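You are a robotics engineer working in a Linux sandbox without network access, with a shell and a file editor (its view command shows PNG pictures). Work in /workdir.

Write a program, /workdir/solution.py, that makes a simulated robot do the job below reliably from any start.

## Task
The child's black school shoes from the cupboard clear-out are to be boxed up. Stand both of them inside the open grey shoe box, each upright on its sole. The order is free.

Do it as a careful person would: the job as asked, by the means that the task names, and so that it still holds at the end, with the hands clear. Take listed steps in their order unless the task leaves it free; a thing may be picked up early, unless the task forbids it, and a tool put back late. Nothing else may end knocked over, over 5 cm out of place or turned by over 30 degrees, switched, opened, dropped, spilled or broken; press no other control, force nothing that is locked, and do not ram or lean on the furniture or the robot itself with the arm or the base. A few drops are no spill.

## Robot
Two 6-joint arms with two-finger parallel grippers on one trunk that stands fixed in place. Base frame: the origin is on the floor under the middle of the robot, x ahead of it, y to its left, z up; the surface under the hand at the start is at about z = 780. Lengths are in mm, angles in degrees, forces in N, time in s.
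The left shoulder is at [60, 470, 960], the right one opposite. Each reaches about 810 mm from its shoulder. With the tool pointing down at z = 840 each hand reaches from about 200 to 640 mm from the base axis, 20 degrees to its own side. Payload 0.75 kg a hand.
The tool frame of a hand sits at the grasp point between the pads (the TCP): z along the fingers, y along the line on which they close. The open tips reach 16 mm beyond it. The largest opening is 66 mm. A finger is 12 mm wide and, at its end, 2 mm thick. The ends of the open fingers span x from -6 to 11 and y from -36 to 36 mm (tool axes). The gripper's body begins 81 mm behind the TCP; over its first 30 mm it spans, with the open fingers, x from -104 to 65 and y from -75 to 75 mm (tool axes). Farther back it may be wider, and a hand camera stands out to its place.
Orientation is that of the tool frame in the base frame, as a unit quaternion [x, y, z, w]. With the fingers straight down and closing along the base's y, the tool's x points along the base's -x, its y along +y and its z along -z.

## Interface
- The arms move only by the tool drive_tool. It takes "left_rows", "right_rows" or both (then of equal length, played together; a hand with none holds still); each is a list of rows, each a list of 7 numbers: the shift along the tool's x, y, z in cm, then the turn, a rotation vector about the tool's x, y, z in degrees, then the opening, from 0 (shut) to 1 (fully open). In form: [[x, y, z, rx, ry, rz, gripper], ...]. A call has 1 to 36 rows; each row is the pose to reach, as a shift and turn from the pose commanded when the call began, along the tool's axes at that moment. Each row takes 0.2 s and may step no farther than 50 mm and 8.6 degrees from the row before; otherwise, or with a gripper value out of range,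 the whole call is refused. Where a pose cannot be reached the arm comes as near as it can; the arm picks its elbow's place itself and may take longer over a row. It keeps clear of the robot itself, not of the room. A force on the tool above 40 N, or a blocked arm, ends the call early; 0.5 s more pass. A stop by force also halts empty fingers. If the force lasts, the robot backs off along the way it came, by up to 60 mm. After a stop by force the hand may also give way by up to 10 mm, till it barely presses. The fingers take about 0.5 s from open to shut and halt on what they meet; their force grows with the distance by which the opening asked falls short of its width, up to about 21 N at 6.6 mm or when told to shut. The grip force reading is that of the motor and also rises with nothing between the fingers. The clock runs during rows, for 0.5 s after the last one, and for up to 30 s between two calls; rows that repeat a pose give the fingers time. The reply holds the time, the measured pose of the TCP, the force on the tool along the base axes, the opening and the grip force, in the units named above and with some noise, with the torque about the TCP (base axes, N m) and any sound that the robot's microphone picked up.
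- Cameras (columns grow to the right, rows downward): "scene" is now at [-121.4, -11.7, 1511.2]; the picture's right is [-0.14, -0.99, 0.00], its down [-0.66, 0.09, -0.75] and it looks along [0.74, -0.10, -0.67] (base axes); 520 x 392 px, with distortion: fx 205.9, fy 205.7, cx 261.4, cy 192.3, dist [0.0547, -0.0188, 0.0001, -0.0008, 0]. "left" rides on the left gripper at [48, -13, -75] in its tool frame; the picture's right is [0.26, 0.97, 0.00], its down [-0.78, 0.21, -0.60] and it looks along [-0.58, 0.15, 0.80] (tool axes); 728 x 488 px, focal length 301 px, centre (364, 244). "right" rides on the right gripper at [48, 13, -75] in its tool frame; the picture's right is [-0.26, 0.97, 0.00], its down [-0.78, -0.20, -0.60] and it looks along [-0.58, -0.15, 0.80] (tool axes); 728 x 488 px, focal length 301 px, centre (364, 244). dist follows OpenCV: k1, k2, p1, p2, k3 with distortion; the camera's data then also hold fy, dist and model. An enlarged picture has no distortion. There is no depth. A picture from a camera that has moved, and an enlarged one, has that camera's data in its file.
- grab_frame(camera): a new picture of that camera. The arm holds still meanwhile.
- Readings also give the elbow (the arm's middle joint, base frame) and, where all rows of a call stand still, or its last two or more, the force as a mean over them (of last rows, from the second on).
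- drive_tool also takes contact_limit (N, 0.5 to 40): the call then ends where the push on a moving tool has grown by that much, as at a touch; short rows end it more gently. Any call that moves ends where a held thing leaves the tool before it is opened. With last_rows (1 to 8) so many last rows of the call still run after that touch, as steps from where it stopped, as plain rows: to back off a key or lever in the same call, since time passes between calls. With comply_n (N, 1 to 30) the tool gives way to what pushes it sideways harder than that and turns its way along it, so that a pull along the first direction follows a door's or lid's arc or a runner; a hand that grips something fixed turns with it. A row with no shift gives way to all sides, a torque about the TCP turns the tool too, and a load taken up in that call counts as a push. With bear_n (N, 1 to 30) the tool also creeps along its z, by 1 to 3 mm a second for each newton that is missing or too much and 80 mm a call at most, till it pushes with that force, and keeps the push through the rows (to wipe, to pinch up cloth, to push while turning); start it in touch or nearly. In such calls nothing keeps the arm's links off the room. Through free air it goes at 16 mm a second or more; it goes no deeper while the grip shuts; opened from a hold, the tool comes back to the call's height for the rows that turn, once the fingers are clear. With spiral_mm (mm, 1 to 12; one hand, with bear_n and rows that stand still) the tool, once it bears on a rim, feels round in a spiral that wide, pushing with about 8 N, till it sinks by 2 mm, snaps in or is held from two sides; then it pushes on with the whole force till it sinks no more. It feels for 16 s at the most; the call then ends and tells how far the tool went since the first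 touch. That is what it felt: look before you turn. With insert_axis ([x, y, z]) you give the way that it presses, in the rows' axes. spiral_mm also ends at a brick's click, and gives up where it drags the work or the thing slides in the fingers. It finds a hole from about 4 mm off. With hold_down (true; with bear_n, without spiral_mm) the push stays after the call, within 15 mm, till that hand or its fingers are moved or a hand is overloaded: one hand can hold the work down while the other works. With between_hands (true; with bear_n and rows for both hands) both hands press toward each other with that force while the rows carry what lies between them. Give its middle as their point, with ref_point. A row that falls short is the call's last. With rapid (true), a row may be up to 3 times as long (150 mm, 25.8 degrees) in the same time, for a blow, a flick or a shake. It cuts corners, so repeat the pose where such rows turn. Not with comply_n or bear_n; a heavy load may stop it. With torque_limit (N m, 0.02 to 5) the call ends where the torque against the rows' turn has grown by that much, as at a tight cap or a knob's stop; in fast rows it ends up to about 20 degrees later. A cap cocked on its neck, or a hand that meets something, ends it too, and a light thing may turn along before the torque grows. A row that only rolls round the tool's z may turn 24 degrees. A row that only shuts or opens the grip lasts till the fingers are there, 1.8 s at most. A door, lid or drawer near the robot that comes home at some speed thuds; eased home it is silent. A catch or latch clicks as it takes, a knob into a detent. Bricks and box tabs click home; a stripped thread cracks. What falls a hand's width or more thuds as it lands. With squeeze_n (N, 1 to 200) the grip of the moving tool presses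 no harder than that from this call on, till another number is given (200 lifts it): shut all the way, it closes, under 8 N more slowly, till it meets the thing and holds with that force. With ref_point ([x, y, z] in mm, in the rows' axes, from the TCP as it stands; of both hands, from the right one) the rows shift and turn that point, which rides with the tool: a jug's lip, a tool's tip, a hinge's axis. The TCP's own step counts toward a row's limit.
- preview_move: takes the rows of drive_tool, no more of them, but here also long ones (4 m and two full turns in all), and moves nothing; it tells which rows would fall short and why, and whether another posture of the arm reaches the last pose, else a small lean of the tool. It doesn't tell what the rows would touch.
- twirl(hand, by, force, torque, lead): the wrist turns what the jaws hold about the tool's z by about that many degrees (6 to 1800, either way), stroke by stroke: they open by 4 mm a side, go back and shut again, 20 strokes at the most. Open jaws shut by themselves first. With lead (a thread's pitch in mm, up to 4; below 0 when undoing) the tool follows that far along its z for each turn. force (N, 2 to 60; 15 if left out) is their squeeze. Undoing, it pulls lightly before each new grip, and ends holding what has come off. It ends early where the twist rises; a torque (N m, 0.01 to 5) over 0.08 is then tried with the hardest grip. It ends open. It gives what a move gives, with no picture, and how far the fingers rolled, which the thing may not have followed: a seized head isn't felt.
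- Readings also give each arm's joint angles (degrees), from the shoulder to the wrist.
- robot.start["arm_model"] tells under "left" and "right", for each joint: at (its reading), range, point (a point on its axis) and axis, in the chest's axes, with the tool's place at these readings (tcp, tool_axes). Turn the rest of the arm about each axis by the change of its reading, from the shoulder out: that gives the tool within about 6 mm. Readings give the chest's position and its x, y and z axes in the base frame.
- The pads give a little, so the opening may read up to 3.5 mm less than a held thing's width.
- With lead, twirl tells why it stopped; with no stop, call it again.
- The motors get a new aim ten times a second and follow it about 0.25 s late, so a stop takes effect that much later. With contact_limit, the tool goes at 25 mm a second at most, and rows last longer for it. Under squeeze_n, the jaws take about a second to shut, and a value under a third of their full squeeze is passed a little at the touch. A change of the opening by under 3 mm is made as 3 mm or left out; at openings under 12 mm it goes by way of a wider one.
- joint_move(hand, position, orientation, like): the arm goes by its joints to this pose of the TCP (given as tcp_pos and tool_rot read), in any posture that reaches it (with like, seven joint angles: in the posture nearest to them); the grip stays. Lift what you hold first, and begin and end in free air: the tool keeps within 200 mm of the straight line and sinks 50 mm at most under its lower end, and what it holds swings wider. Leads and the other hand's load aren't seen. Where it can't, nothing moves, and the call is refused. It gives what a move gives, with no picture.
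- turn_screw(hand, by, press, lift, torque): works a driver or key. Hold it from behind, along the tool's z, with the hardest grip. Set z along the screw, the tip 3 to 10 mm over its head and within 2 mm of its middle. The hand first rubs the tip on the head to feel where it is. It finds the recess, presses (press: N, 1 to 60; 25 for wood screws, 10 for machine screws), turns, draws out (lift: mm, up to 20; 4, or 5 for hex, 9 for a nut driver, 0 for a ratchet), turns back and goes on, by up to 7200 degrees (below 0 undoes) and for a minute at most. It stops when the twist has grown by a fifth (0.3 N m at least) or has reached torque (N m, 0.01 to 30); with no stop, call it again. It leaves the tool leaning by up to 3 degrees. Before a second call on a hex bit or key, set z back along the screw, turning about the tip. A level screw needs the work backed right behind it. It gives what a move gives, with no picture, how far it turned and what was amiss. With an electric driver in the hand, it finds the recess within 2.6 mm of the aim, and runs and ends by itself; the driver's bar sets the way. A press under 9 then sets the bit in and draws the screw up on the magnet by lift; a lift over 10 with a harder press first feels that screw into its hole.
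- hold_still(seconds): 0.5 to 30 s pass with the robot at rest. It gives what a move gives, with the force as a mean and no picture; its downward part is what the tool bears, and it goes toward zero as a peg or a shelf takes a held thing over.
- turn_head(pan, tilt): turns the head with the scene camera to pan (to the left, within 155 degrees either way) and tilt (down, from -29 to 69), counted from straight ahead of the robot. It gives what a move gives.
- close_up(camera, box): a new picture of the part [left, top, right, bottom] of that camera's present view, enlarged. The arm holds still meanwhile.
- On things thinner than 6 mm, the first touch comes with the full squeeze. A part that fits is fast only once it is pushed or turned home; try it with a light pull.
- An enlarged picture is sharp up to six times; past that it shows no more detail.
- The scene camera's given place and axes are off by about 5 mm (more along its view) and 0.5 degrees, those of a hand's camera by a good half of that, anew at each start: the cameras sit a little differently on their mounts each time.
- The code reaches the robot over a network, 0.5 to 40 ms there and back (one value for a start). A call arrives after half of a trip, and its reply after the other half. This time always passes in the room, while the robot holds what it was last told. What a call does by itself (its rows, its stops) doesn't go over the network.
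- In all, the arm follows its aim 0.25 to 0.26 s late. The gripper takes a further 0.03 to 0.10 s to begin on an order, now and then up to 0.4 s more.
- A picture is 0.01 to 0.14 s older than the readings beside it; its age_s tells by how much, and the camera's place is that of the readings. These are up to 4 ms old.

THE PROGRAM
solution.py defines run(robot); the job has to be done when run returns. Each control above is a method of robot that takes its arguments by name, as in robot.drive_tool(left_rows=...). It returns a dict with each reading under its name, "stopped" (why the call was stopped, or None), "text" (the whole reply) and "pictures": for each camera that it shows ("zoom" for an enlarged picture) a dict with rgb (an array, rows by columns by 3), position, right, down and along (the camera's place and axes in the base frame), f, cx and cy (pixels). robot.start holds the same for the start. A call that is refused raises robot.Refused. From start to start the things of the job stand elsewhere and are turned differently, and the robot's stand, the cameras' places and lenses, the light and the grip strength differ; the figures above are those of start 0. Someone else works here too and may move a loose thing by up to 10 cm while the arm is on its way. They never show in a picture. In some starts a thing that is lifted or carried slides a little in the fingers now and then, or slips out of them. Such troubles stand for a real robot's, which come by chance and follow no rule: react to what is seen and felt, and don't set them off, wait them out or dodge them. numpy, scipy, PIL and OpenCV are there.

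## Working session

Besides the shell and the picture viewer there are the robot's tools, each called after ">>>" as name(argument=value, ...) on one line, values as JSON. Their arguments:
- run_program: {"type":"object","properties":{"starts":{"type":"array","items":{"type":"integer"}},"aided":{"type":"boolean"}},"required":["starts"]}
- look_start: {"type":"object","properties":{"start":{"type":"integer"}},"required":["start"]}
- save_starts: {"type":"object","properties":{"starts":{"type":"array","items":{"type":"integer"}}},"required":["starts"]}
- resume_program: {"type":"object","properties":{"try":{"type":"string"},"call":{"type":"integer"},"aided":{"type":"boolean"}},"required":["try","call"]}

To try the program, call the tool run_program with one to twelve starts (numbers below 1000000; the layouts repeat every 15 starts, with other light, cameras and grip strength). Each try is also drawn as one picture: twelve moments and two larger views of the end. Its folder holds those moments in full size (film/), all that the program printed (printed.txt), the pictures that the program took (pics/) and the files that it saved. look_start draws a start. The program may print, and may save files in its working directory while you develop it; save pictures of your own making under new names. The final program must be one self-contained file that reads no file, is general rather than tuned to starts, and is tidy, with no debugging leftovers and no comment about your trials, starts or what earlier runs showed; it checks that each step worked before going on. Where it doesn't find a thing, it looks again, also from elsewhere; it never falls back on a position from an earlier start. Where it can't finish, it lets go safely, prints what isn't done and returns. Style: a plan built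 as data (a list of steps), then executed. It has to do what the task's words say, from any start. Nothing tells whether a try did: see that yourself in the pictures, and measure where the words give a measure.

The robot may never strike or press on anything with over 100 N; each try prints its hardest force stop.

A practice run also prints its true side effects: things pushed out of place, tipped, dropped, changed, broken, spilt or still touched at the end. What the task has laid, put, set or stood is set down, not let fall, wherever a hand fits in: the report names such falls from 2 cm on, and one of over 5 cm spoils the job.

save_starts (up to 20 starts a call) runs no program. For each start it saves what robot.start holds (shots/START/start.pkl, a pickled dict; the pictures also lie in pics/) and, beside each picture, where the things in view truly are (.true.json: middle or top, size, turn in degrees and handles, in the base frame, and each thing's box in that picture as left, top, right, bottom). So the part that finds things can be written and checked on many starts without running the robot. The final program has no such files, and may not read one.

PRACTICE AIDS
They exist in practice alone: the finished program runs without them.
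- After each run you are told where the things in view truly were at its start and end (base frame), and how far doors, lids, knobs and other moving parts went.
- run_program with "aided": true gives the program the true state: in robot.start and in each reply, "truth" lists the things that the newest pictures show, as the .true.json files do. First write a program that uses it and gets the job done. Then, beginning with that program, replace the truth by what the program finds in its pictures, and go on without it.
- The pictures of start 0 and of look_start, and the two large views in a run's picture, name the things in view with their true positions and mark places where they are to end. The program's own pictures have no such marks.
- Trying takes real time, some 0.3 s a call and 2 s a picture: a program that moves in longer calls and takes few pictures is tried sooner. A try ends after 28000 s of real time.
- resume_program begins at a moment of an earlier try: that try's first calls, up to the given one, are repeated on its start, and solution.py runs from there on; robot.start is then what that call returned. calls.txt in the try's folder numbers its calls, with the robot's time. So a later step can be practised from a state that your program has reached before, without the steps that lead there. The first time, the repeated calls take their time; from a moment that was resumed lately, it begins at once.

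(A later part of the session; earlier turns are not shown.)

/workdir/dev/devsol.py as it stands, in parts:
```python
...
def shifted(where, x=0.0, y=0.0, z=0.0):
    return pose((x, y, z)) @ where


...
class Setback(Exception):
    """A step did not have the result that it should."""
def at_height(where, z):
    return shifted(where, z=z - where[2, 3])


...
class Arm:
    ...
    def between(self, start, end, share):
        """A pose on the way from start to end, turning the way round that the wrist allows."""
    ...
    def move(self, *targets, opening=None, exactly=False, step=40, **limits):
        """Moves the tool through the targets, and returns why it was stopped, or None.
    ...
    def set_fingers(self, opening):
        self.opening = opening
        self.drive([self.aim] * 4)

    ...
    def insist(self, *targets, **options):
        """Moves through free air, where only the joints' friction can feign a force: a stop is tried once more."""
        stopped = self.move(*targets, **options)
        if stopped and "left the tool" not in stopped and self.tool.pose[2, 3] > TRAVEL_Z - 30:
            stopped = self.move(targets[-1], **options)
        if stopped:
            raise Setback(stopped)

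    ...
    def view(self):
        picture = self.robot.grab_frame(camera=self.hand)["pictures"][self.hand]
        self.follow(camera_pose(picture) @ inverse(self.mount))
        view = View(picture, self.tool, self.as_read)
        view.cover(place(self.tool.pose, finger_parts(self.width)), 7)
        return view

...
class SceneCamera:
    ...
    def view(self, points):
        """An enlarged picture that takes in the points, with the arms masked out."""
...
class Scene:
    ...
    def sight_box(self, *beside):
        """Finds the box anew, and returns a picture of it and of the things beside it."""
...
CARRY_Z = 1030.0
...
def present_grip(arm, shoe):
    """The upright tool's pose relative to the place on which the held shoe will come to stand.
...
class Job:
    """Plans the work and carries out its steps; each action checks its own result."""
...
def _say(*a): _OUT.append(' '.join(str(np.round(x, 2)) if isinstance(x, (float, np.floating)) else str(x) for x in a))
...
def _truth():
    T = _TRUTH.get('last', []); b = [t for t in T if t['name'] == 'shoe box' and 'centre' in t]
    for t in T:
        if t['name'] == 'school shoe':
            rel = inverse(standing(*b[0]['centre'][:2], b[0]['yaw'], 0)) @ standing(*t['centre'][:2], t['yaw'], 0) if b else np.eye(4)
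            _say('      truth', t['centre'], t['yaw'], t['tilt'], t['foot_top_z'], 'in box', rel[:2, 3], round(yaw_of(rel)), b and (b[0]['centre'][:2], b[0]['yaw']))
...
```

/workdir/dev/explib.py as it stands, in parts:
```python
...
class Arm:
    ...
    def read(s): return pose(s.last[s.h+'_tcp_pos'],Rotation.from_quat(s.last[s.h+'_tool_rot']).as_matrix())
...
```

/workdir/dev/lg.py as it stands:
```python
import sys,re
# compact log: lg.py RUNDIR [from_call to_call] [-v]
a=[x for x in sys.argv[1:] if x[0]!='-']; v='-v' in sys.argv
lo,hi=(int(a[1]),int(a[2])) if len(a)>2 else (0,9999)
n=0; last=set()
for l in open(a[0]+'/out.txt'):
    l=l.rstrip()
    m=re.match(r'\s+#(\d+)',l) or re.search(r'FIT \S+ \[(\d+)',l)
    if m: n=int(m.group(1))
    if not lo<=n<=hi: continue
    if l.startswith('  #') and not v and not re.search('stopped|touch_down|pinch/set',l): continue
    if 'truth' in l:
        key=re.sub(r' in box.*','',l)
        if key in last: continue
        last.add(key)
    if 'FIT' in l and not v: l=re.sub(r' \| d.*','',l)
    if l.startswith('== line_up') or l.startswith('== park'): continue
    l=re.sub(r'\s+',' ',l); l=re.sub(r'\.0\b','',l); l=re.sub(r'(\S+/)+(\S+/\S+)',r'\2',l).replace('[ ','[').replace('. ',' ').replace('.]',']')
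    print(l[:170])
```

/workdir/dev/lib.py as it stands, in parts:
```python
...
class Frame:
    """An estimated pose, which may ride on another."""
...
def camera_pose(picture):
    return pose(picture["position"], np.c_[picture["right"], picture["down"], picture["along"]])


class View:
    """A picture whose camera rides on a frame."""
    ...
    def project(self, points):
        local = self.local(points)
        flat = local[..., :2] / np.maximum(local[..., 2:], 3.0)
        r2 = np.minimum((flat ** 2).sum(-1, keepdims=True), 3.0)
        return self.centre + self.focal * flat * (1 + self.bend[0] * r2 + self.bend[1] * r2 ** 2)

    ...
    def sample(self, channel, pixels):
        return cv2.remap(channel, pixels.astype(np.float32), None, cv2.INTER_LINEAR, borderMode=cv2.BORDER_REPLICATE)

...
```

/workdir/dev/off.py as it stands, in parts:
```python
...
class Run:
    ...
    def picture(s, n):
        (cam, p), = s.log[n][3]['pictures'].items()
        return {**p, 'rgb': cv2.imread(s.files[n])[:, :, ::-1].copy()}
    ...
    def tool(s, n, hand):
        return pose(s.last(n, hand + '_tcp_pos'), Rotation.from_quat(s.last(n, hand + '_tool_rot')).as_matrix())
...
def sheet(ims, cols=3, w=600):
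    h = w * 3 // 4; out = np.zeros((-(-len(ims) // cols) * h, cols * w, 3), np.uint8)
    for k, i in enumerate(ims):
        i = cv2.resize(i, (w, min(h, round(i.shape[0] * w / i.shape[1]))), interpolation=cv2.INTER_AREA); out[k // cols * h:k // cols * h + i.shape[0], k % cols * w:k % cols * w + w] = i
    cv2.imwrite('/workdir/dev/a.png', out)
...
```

View /workdir/runs/015_start14/film.png

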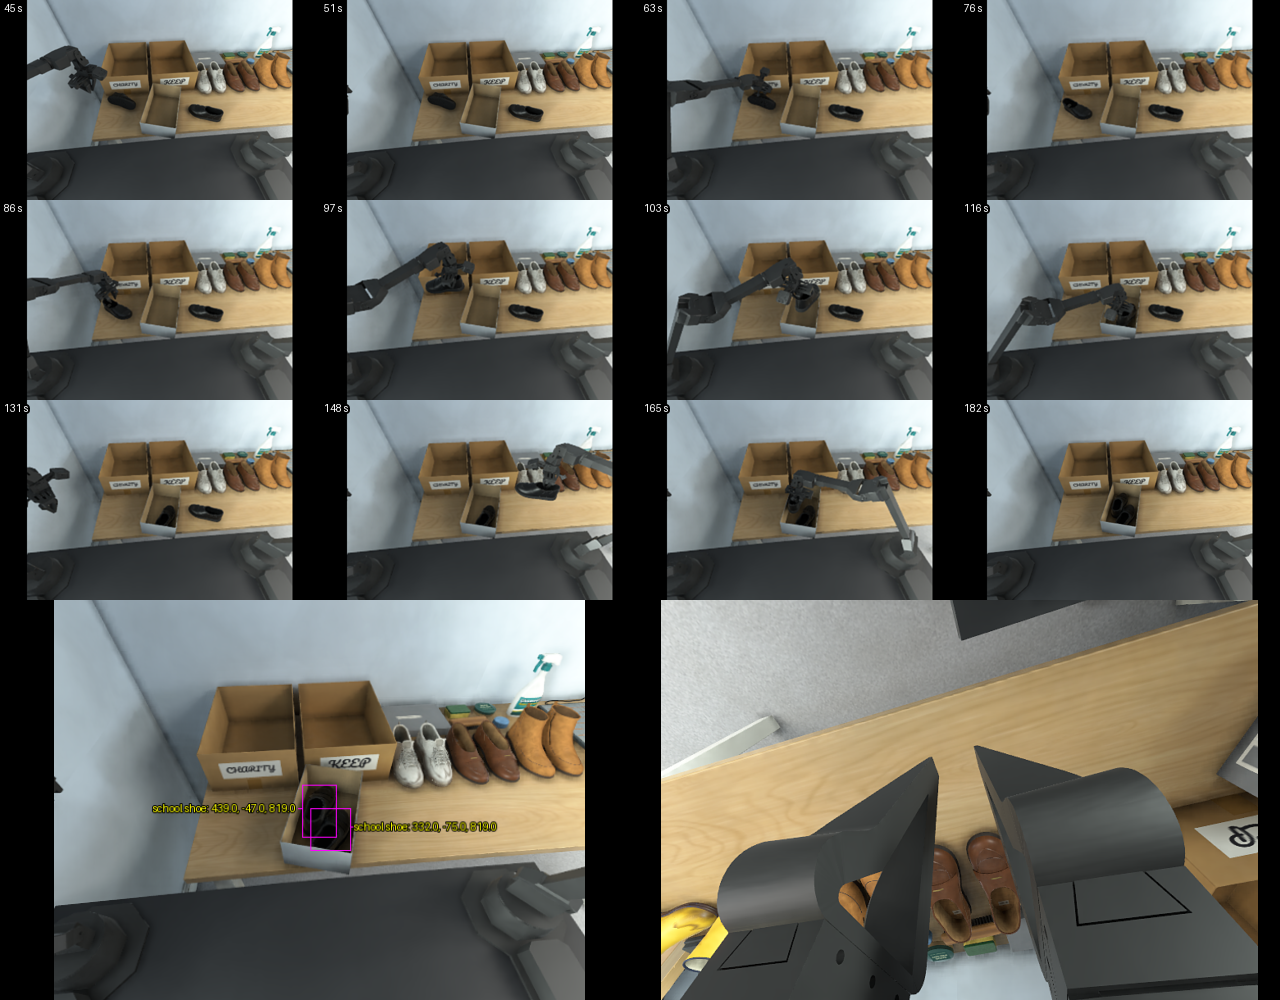

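```bash
cd /workdir/dev; cat > exp_drop.py <<'E'

_carry = Job.carry
_ST = {}
def _dropping(s, arm, shoe, goal):
    _ST['n'] = _ST.get('n', 0) + bool(goal.parent)
    if goal.parent and _ST['n'] == _ST['which']:
        start, end = (at_height(t, CARRY_Z) for t in (arm.tool.pose, goal.pose @ present_grip(arm, shoe)))
        arm.insist(arm.between(start, end, _ST['share']), exactly=True)
        if _ST['share'] == 1: arm.move(shifted(arm.tool.pose, z=-_ST['down']))
        arm.set_fingers(20); arm.set_fingers(0); arm.view(); s.scene.sight_box()
        _say('DROPPED', _ST); _truth(); print('dropped', _ST)
        raise Setback('dropped on purpose')
    return _carry(s, arm, shoe, goal)
Job.carry = _dropping
_run0 = _run
def _run(robot):
    rng = np.random.default_rng(int(abs(robot.start['left_tcp_pos'][0] * 10 + robot.start['right_tcp_pos'][1] * 1000)))
    _ST.update(which=int(rng.integers(1, 3)), share=round(min(rng.uniform(0.25, 1.2), 1), 2), down=round(rng.uniform(0, 80)))
    _run0(robot)
E
cat devsol.py exp_drop.py > ../solution.py
```

```text
(no output)
```

>>> run_program(starts=[45,46,48,49,50,51,54,55], aided=true)

```text
start 45: the program ran to its end; ended at 144 s after 154 calls; force stops 0; side effects: school shoe r was dropped, not set down; school shoe was let fall 23 cm into its place; picture: runs/016_start45/film.png
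truly, at the start (base frame, mm): school shoe middle [385.0, 275.0, 815.0], turned 169.0 degrees; shoe box top [410.0, -41.0, 784.0], turned -99.0 degrees; school shoe middle [350.0, -331.0, 815.0], turned 150.0 degrees; shoe box middle [410.0, -41.0, 838.0], turned -99.0 degrees; trainer middle [645.0, -346.0, 836.0], turned 179.0 degrees; charity box middle [790.0, 220.0, 865.0], turned -90.0 degrees; trainer middle [645.0, -459.0, 836.0], turned -178.0 degrees; keep box middle [790.0, -115.0, 865.0], turned -90.0 degrees
truly, at the end (base frame, mm): school shoe middle [387.0, 4.0, 819.0], turned -119.0 degrees; school shoe middle [447.0, -84.0, 819.0], turned -106.0 degrees
Setback: the shoe is not where it should be
dropped {'which': 2, 'share': 0.98, 'down': 6, 'n': 2}
Setback: dropped on purpose
Both shoes stand in the box.

start 46: the program ran to its end; ended at 107 s after 113 calls; force stops 0; side effects: school shoe r tipped; school shoe r was dropped, not set down; picture: runs/016_start46/film.png
truly, at the start (base frame, mm): school shoe middle [422.0, 288.0, 815.0], turned -54.0 degrees; shoe box top [431.0, -8.0, 784.0], turned -3.0 degrees; school shoe middle [435.0, -348.0, 815.0], turned 90.0 degrees; shoe box middle [431.0, -8.0, 838.0], turned -3.0 degrees
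truly, at the end (base frame, mm): school shoe middle [470.0, 17.0, 822.0], turned -168.0 degrees; shoe box top [432.0, -8.0, 784.0], turned -3.0 degrees; school shoe middle [471.0, -50.0, 819.0], turned 4.0 degrees
Setback: the shoe is not where it should be
dropped {'which': 2, 'share': 0.58, 'down': 50, 'n': 2}
Setback: dropped on purpose
Not done: 1 of the two shoes not seen standing in the box.

start 48: the program ran to its end; ended at 241 s after 224 calls; force stops 0; side effects: shoe box was pushed out of place; picture: runs/016_start48/film.png
truly, at the start (base frame, mm): school shoe middle [534.0, 212.0, 815.0], turned 95.0 degrees; shoe box top [420.0, -52.0, 784.0], turned -7.0 degrees; school shoe middle [383.0, -509.0, 815.0], turned -75.0 degrees; shoe box middle [420.0, -52.0, 838.0], turned -7.0 degrees; trainer middle [695.0, -396.0, 836.0], turned 179.0 degrees; trainer middle [695.0, -509.0, 836.0], turned -178.0 degrees
truly, at the end (base frame, mm): school shoe middle [342.0, -54.0, 820.0], turned -6.0 degrees; school shoe middle [423.0, -140.0, 819.0], turned -7.0 degrees
dropped {'which': 1, 'share': 0.4, 'down': 61, 'n': 1}
Setback: dropped on purpose
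Setback: the shoe is not where it should be
Both shoes stand in the box.

start 49: the program ran to its end; ended at 159 s after 164 calls; force stops 0; side effects: shoe box was pushed out of place; picture: runs/016_start49/film.png
truly, at the start (base frame, mm): school shoe middle [360.0, 220.0, 815.0], turned -98.0 degrees; shoe box top [335.0, -68.0, 784.0], turned 89.0 degrees; school shoe middle [314.0, -428.0, 815.0], turned -137.0 degrees; shoe box middle [335.0, -68.0, 838.0], turned 89.0 degrees; trainer middle [595.0, -346.0, 836.0], turned 179.0 degrees; trainer middle [595.0, -459.0, 836.0], turned -178.0 degrees; smooth leather loafer middle [600.0, -591.0, 823.0], turned 179.0 degrees; smooth leather loafer middle [600.0, -714.0, 823.0], turned -178.0 degrees; charity box middle [740.0, 220.0, 865.0], turned -90.0 degrees
truly, at the end (base frame, mm): school shoe middle [322.0, -103.0, 819.0], turned -96.0 degrees; school shoe middle [403.0, -174.0, 819.0], turned -89.0 degrees
dropped {'which': 1, 'share': 0.47, 'down': 63, 'n': 1}
Setback: dropped on purpose
Both shoes stand in the box.

start 50: the program ran to its end; ended at 154 s after 142 calls; force stops 0; side effects: school shoe l was dropped, not set down; school shoe was let fall 6 cm into its place; picture: runs/016_start50/film.png
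truly, at the start (base frame, mm): school shoe middle [381.0, 293.0, 815.0], turned -46.0 degrees; shoe box top [325.0, -51.0, 784.0], turned -75.0 degrees; school shoe middle [288.0, -400.0, 815.0], turned -70.0 degrees; trainer middle [595.0, -346.0, 836.0], turned 179.0 degrees; shoe box middle [325.0, -51.0, 838.0], turned -75.0 degrees; trainer middle [595.0, -459.0, 836.0], turned -178.0 degrees; smooth leather loafer middle [600.0, -591.0, 823.0], turned 179.0 degrees; keep box middle [740.0, -115.0, 865.0], turned -90.0 degrees
truly, at the end (base frame, mm): school shoe middle [289.0, -19.0, 819.0], turned -92.0 degrees; school shoe middle [217.0, -308.0, 815.0], turned -79.0 degrees
Setback: the shoe slipped out of the fingers
Setback: the shoe is not where it should be
Not done: 1 of the two shoes not seen standing in the box.

start 51: the program ran to its end; ended at 372 s after 379 calls; force stops 0; side effects: school shoe l tipped; school shoe l was dropped, not set down; school shoe was let fall 11 cm into its place; picture: runs/016_start51/film.png
truly, at the start (base frame, mm): school shoe middle [413.0, 329.0, 815.0], turned 178.0 degrees; shoe box top [382.0, 80.0, 784.0], turned 102.0 degrees; school shoe middle [387.0, -311.0, 815.0], turned 122.0 degrees; shoe box middle [382.0, 80.0, 838.0], turned 102.0 degrees
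truly, at the end (base frame, mm): school shoe middle [405.0, 132.0, 819.0], turned 109.0 degrees; shoe box top [379.0, 84.0, 784.0], turned 101.0 degrees; school shoe middle [374.0, -150.0, 871.0], turned 125.0 degrees
Setback: the way down was not free
Setback: the shoe slipped out of the fingers
dropped {'which': 2, 'share': 0.52, 'down': 28, 'n': 2}
Setback: dropped on purpose
Setback: the shoe is not where it should be
Setback: the shoe is not where it should be
Setback: the shoe is not where it should be
Setback: the shoe is not where it should be
Setback: the shoe is not where it should be
Setback: the shoe is not where it should be
Setback: the shoe is not where it should be
Setback: the shoe is not where it should be
Setback: the shoe is not where it should be
Setback: the shoe is not where it should be
Setback: the shoe is not where it should be
Not done: 1 of the two shoes not seen standing in the box.

start 54: the program ran to its end; ended at 172 s after 173 calls; force stops 0; side effects: school shoe r was dropped, not set down; school shoe was let fall 9 cm into its place; picture: runs/016_start54/film.png
truly, at the start (base frame, mm): school shoe middle [345.0, 307.0, 815.0], turned -21.0 degrees; shoe box top [407.0, 14.0, 784.0], turned -105.0 degrees; school shoe middle [360.0, -391.0, 815.0], turned 151.0 degrees; shoe box middle [407.0, 14.0, 838.0], turned -105.0 degrees; trainer middle [645.0, -296.0, 836.0], turned 179.0 degrees; trainer middle [645.0, -409.0, 836.0], turned -178.0 degrees
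truly, at the end (base frame, mm): school shoe middle [378.0, 130.0, 930.0], turned 46.0 degrees; shoe box top [408.0, 15.0, 784.0], turned -106.0 degrees; school shoe middle [415.0, -22.0, 819.0], turned 46.0 degrees
dropped {'which': 1, 'share': 0.77, 'down': 72, 'n': 1}
Setback: dropped on purpose
Setback: the shoe is not where it should be
Setback: the shoe is not where it should be
Setback: the goal is out of reach
Not done: 1 of the two shoes not seen standing in the box.

start 55: the program ran to its end; ended at 149 s after 155 calls; force stops 0; side effects: none; picture: runs/016_start55/film.png
truly, at the start (base frame, mm): school shoe middle [438.0, 248.0, 815.0], turned 34.0 degrees; shoe box top [371.0, -117.0, 784.0], turned -89.0 degrees; school shoe middle [401.0, -415.0, 815.0], turned 122.0 degrees; shoe box middle [371.0, -117.0, 838.0], turned -89.0 degrees; trainer middle [645.0, -396.0, 836.0], turned 179.0 degrees; trainer middle [645.0, -509.0, 836.0], turned -178.0 degrees; smooth leather loafer middle [650.0, -641.0, 823.0], turned 179.0 degrees
truly, at the end (base frame, mm): school shoe middle [343.0, -75.0, 819.0], turned -105.0 degrees; school shoe middle [415.0, -155.0, 819.0], turned -97.0 degrees
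dropped {'which': 1, 'share': 0.28, 'down': 6, 'n': 1}
Setback: dropped on purpose
Setback: the shoe is not where it should be
Both shoes stand in the box.
```

```bash
cd /workdir/dev; cat > brief.sh <<'E'
#!/bin/bash
# brief.sh RUN [lo hi]
python3 lg.py ../runs/$1 $2 $3 | grep -E "^==|truth|SETBACK|DROPPED|belief|Trace|Error" | awk '/^== (pinch|lift|lower)/{skip=1;next} /^==/{skip=0} /^== plan/{p=1} /^== (reach|carry|release|recover)/{p=0} /belief/&&!p{next} /truth/&&skip{next} {print}' | sed -E 's/ \(\[/ box [/; s/ in box \[0 0\] 0 \[\]//' | cut -c1-125
E
chmod +x brief.sh; echo 50; ./brief.sh 016_start50 | tail -22; echo 45;  ./brief.sh 016_start45 | sed -n '/DROPPED/,$p'
```

```text
50
== plan
 belief 1 [378 296.7 780 ] yaw -45.4 tilt 0 in box [-316.3 143.8 -0 ] yaw 28.9 tilt 0
 belief -1 [292.3 -397.6 780 ] yaw -70.2 tilt 0 in box [329.1 -125.8 0 ] yaw 4.2 tilt 0
 truth [381, 293, 815] -46 0 [780, 850]
 truth [288, -400, 815] -70 0 [780, 850]
== reach right -1 [-45 -23.5 43 ] yaw 2 tilt 0
!!!! SETBACK the shoe slipped out of the fingers
== recover
== plan
 belief 1 [376.8 296.8 780 ] yaw -45.6 tilt 0 in box [-316.3 143.4 -0 ] yaw 28.8 tilt 0
 belief -1 [227.1 -271.3 844.8] yaw 162.2 tilt 174.3 in box [190.5 -153.6 64.8] yaw -123.4 tilt 174.3
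== reach right -1 [-20.1 67.1 3.5] yaw -171.2 tilt 174.3
!!!! SETBACK the shoe is not where it should be
== recover
== plan
 belief 1 [376.4 296.6 780 ] yaw -45.6 tilt 0 in box [-316.3 143.3 -0 ] yaw 28.8 tilt 0
== reach left 1 [-45 23.5 43 ] yaw 178 tilt 0
== carry left 1 [-41.2 -27.2 4 ] yaw -16.3 tilt 0
 truth [290, -19, 1032] -90 5 [993, 1071] in box [-40 -25.5] -15 box [325, -51], -75)
== release left 1 [-41.2 -27.2 4 ] yaw -16.3 tilt 0
== plan
 belief 1 [290.2 -15.9 784 ] yaw -90.9 tilt 0 in box [-39.9 -25.5 4 ] yaw -16.5 tilt 0
45
DROPPED {'which': 2, 'share': 0.98, 'down': 6, 'n': 2}
== recover
== plan
 belief -1 [444.3 -82.9 784 ] yaw -105.9 tilt 0 in box [-35.3 -43.2 4 ] yaw 172.8 tilt 0
 belief 1 [385.9 2.4 784 ] yaw -119.5 tilt 0 in box [40.2 27.4 4 ] yaw 159.1 tilt 0
== reach left 1 [-45 -26.5 43 ] yaw 177 tilt 0
== carry left 1 [41.2 25.2 4 ] yaw 162.2 tilt 0
 truth [391, 2, 1025] -116 4 [984, 1065] in box [-40.3 -26.6] -17 box [411, -42], -99)
== release left 1 [41.2 27.2 4 ] yaw 163.7 tilt 0
 truth [387, 4, 819] -119 0 [784, 854] in box [-42.7 -31.1] -20 box [411, -43], -99)
== plan
 belief -1 [445 -84.7 784 ] yaw -105.9 tilt 0 in box [-35.3 -43.2 4 ] yaw 172.7 tilt 0
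 belief 1 [385 3.8 784 ] yaw -118.5 tilt 0 in box [43.3 29.4 4 ] yaw 160.1 tilt 0
```

View /workdir/runs/016_start50/film.png

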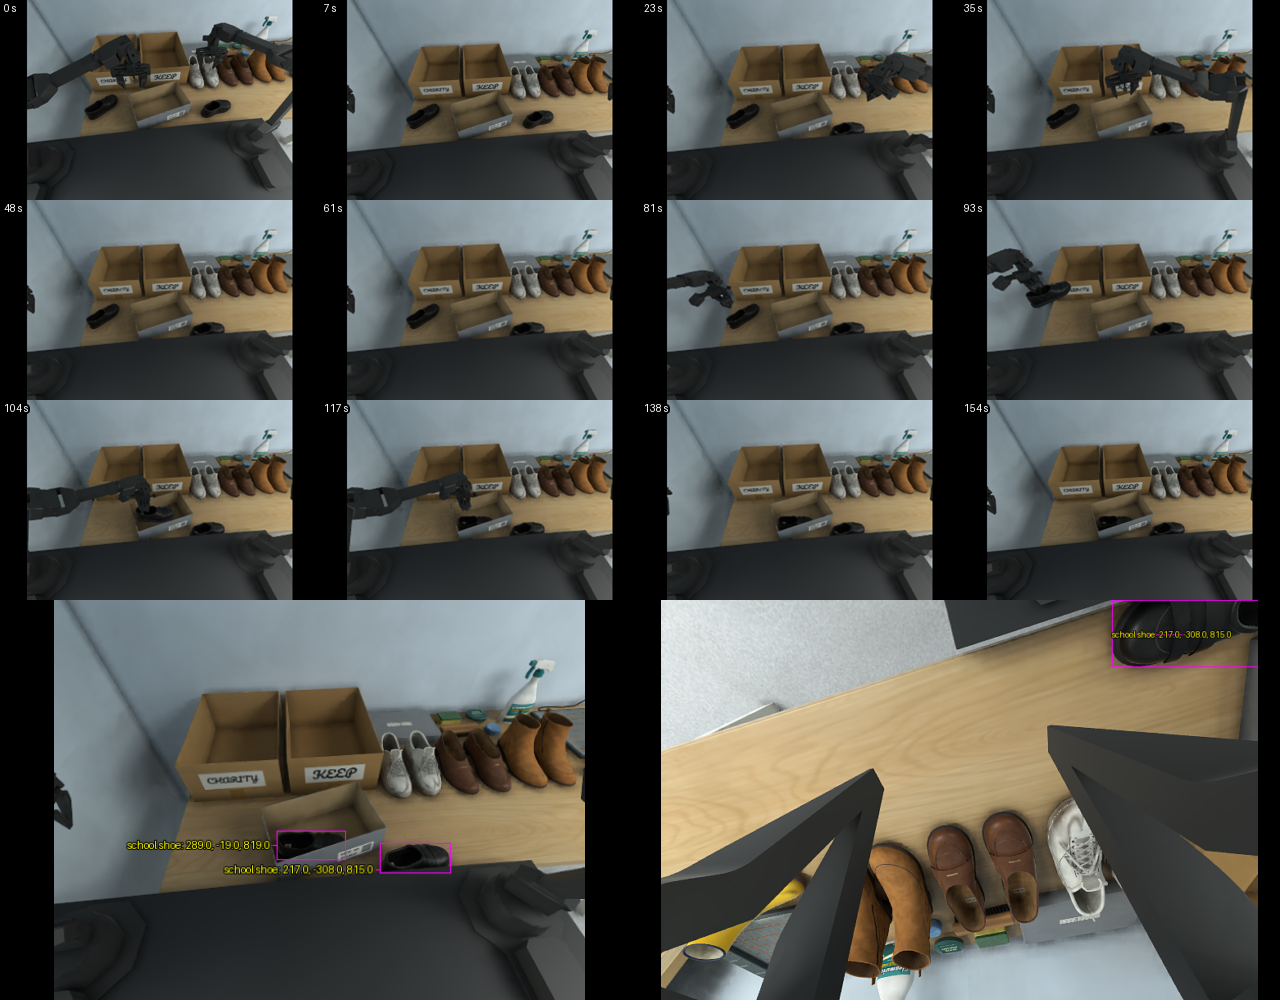

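```bash
cd /workdir/dev; for s in 46 48 49 51 54; do echo "-- $s"; ./brief.sh 016_start$s | sed -n '/DROPPED/,$p' | head -14; done; python3 - <<'E'
import cv2,glob,numpy as np
from off import *
ims=[]
for s in (46,48,49,51,54,50):
    R=Run(f'016_start{s}')
    n=[i for i,l in enumerate(R.log) if l[0]=='close_up' and 'overview' in l[1]]
    txt=open(R.dir+'/out.txt').read()
    import re
    m=re.findall(r'#(\d+)',txt.split('DROPPED')[0]); k=int(m[-1]) if s!=50 else 30
    n=[i for i in n if i>k][0]
    ims.append((255*(R.picture(n)['rgb'][:,:,::-1]/255.)**.7).astype(np.uint8)); print(s,n)
sheet(ims,3,620)
E
```

```text
-- 46
DROPPED {'which': 2, 'share': 0.58, 'down': 50, 'n': 2}
== recover
== plan
 belief -1 [467.4 -55.3 784 ] yaw 3.6 tilt 0 in box [42 -39.1 4 ] yaw 7.4 tilt 0
 belief 1 [461.7 42.7 823.1] yaw -174.1 tilt 93.6 in box [29.8 58.3 43.1] yaw -170.3 tilt 93.6
-- 48
DROPPED {'which': 1, 'share': 0.4, 'down': 61, 'n': 1}
== recover
== plan
 belief -1 [381.3 -496.5 780 ] yaw -75.2 tilt 0 in box [22.1 -433.6 -0 ] yaw -68.8 tilt 0
 belief 1 [431.4 105.2 824.3] yaw 38.9 tilt 105 in box [4.2 169.9 44.3] yaw 45.3 tilt 105
== reach left 1 [-19.7 -40.3 84.1] yaw -88.9 tilt 105
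== roll_over left 1 [-19.7 -40.3 84.1] yaw -88.9 tilt 105
 truth [445, 59, 815] 18 0 [780, 850] in box [23.5 151 ] 22 box [411, -90], -4)
== plan
 belief -1 [381.4 -496 780 ] yaw -75.2 tilt 0 in box [1 -416.7 -0 ] yaw -71.1 tilt 0
 belief 1 [447.5 68.4 780 ] yaw 17.8 tilt 0 in box [26.4 150.9 0 ] yaw 21.9 tilt 0
== reach left 1 [-45 23.5 43 ] yaw -2 tilt 0
== carry left 1 [415 159.7 780 ] yaw 25.9 tilt 0
 truth [407, 146, 1029] 25 2 [993, 1065] in box [-15.5 237.5] 28 box [410, -92], -3)
-- 49
DROPPED {'which': 1, 'share': 0.47, 'down': 63, 'n': 1}
== recover
 truth [250, 142, 825] -146 84 [761, 890]
== plan
 belief -1 [307 -427.5 780 ] yaw -137 tilt 0 in box [-345.7 30 0 ] yaw 130.2 tilt 0
 belief 1 [261.5 113.2 822.8] yaw -137.2 tilt 82.5 in box [196.6 49.2 42.8] yaw 130 tilt 82.5
== reach left 1 [-14.6 18.4 89.5] yaw 81.1 tilt 82.5
 truth [250, 142, 825] -146 84 [761, 889] in box [226.7 64.2] 121 box [326, -81], 93)
== roll_over left 1 [-14.6 18.4 89.5] yaw 81.1 tilt 82.5
 truth [282, 83, 815] -145 0 [780, 850] in box [224.8 32.2] 116 box [349, -134], 99)
== plan
 belief -1 [308.3 -429.1 780 ] yaw -136.8 tilt 0 in box [-285.8 76.9 0 ] yaw 124.9 tilt 0
 belief 1 [278.2 82.9 780 ] yaw -145.3 tilt 0 in box [225.3 33 -0 ] yaw 116.4 tilt 0
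== reach left 1 [-45 -26.5 43 ] yaw 177 tilt 0
-- 51
DROPPED {'which': 2, 'share': 0.52, 'down': 28, 'n': 2}
== recover
== plan
 belief 1 [399.2 134.4 784 ] yaw 109.5 tilt 0 in box [-41.8 36.1 4 ] yaw -172.1 tilt 0
 belief -1 [366.9 -207.5 821.4] yaw 87.9 tilt 92.7 in box [286.6 -64.2 41.4] yaw 166.3 tilt 92.7
== reach right -1 [-18.5 35 85 ] yaw 87.1 tilt 92.7
!!!! SETBACK the shoe is not where it should be
== recover
== plan
 belief 1 [398.9 134.7 784 ] yaw 109.5 tilt 0 in box [-41.8 35.9 4 ] yaw -172.1 tilt 0
 belief -1 [366.2 -206.4 821.8] yaw 87.3 tilt 92.3 in box [285.9 -64.3 41.8] yaw 165.8 tilt 92.3
== reach right -1 [-18.8 34.8 85 ] yaw 87.7 tilt 92.3
!!!! SETBACK the shoe is not where it should be
== recover
-- 54
DROPPED {'which': 1, 'share': 0.77, 'down': 72, 'n': 1}
== recover
== plan
 belief -1 [374.8 -387.7 780 ] yaw 151.9 tilt 0 in box [-403.5 -64.5 -0 ] yaw 76.8 tilt 0
 belief 1 [447.5 158.8 855.2] yaw 58.7 tilt 164.5 in box [143.2 6.2 75.2] yaw -16.3 tilt 164.5
== reach left 1 [-20 60.2 7 ] yaw -88.8 tilt 164.5
!!!! SETBACK the shoe is not where it should be
== recover
== plan
 belief -1 [374.4 -387.8 780 ] yaw 151.9 tilt 0 in box [-403.6 -64.5 -0 ] yaw 76.8 tilt 0
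 belief 1 [446.9 158.5 855.5] yaw 60 tilt 164.8 in box [142.9 6.4 75.5] yaw -15.1 tilt 164.8
== reach left 1 [-20 60.3 6.8] yaw -89.9 tilt 164.8
!!!! SETBACK the shoe is not where it should be
== recover
46 95
48 34
49 35
51 126
54 35
50 50
```

View /workdir/dev/a.png

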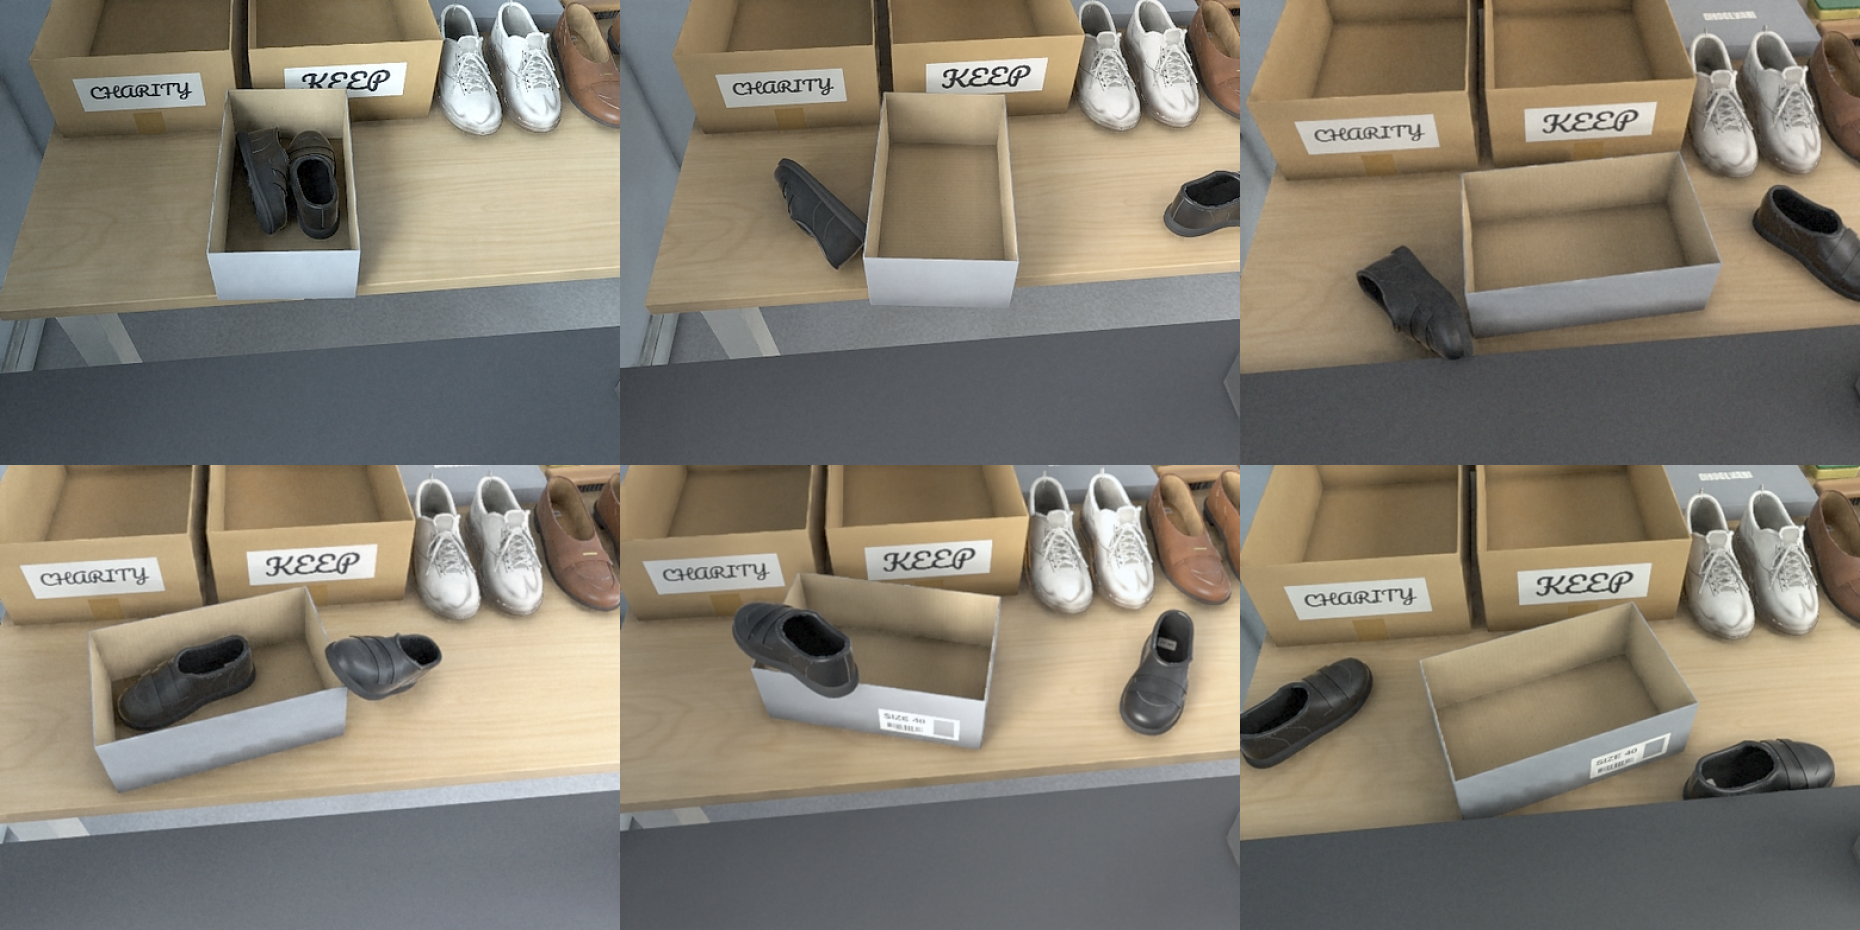

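```bash
cd /workdir/dev; cat > t.py <<'E'
from off import *
for s in range(20,32):
    R=Run(f'014_start{s}'); n=[i for i,l in enumerate(R.log) if l[0]=='grab_frame' and l[2]['camera']=='scene'][0]
    p=R.picture(n); v=View(p,Frame(camera_pose(p)),camera_pose(p))
    xs=np.arange(60,130,1.); out=[]
    for y in (-300,-150,150,250):
        pts=np.c_[xs,np.full(len(xs),y),np.full(len(xs),1020)]
        g=v.sample(v.red,v.project(pts)[None])[0]; out.append(xs[np.argmax(np.gradient(g))])
    print(s,out,camera_pose(p)[:3,3])
E
python3 t.py; for s in 50 51 54; do grep -E "FIT find_shoes/(identify|add)" ../runs/016_start$s/out.txt | sed 's/  */ /g' | awk '{print $3,$5,$6,$8,$9,$10,$11,$12,$13,$14,$15}' | sort -u -k1,1 -s -V | tail -8; echo; done
```

```text
20 [np.float64(96.0), np.float64(94.0), np.float64(96.0), np.float64(94.0)] [-126.1   -6.9 1502.3]
21 [np.float64(89.0), np.float64(88.0), np.float64(89.0), np.float64(89.0)] [-126.1   -7.1 1502.2]
22 [np.float64(98.0), np.float64(98.0), np.float64(97.0), np.float64(97.0)] [-126.2   -7.2 1502.1]
23 [np.float64(89.0), np.float64(88.0), np.float64(90.0), np.float64(91.0)] [-126.1   -7.3 1502.3]
24 [np.float64(85.0), np.float64(88.0), np.float64(90.0), np.float64(91.0)] [-126.1   -7.  1502.2]
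25 [np.float64(98.0), np.float64(96.0), np.float64(96.0), np.float64(94.0)] [-126.2   -7.1 1502.2]
26 [np.float64(102.0), np.float64(102.0), np.float64(102.0), np.float64(101.0)] [-126.2   -7.1 1502.1]
27 [np.float64(93.0), np.float64(93.0), np.float64(93.0), np.float64(93.0)] [-126.1   -7.2 1502.3]
28 [np.float64(90.0), np.float64(91.0), np.float64(94.0), np.float64(94.0)] [-126.2   -7.2 1502.1]
29 [np.float64(95.0), np.float64(94.0), np.float64(95.0), np.float64(96.0)] [-126.3   -7.1 1502. ]
30 [np.float64(95.0), np.float64(93.0), np.float64(92.0), np.float64(92.0)] [-126.1   -7.3 1502.3]
31 [np.float64(97.0), np.float64(98.0), np.float64(100.0), np.float64(98.0)] [-126.1   -7.  1502.3]
```

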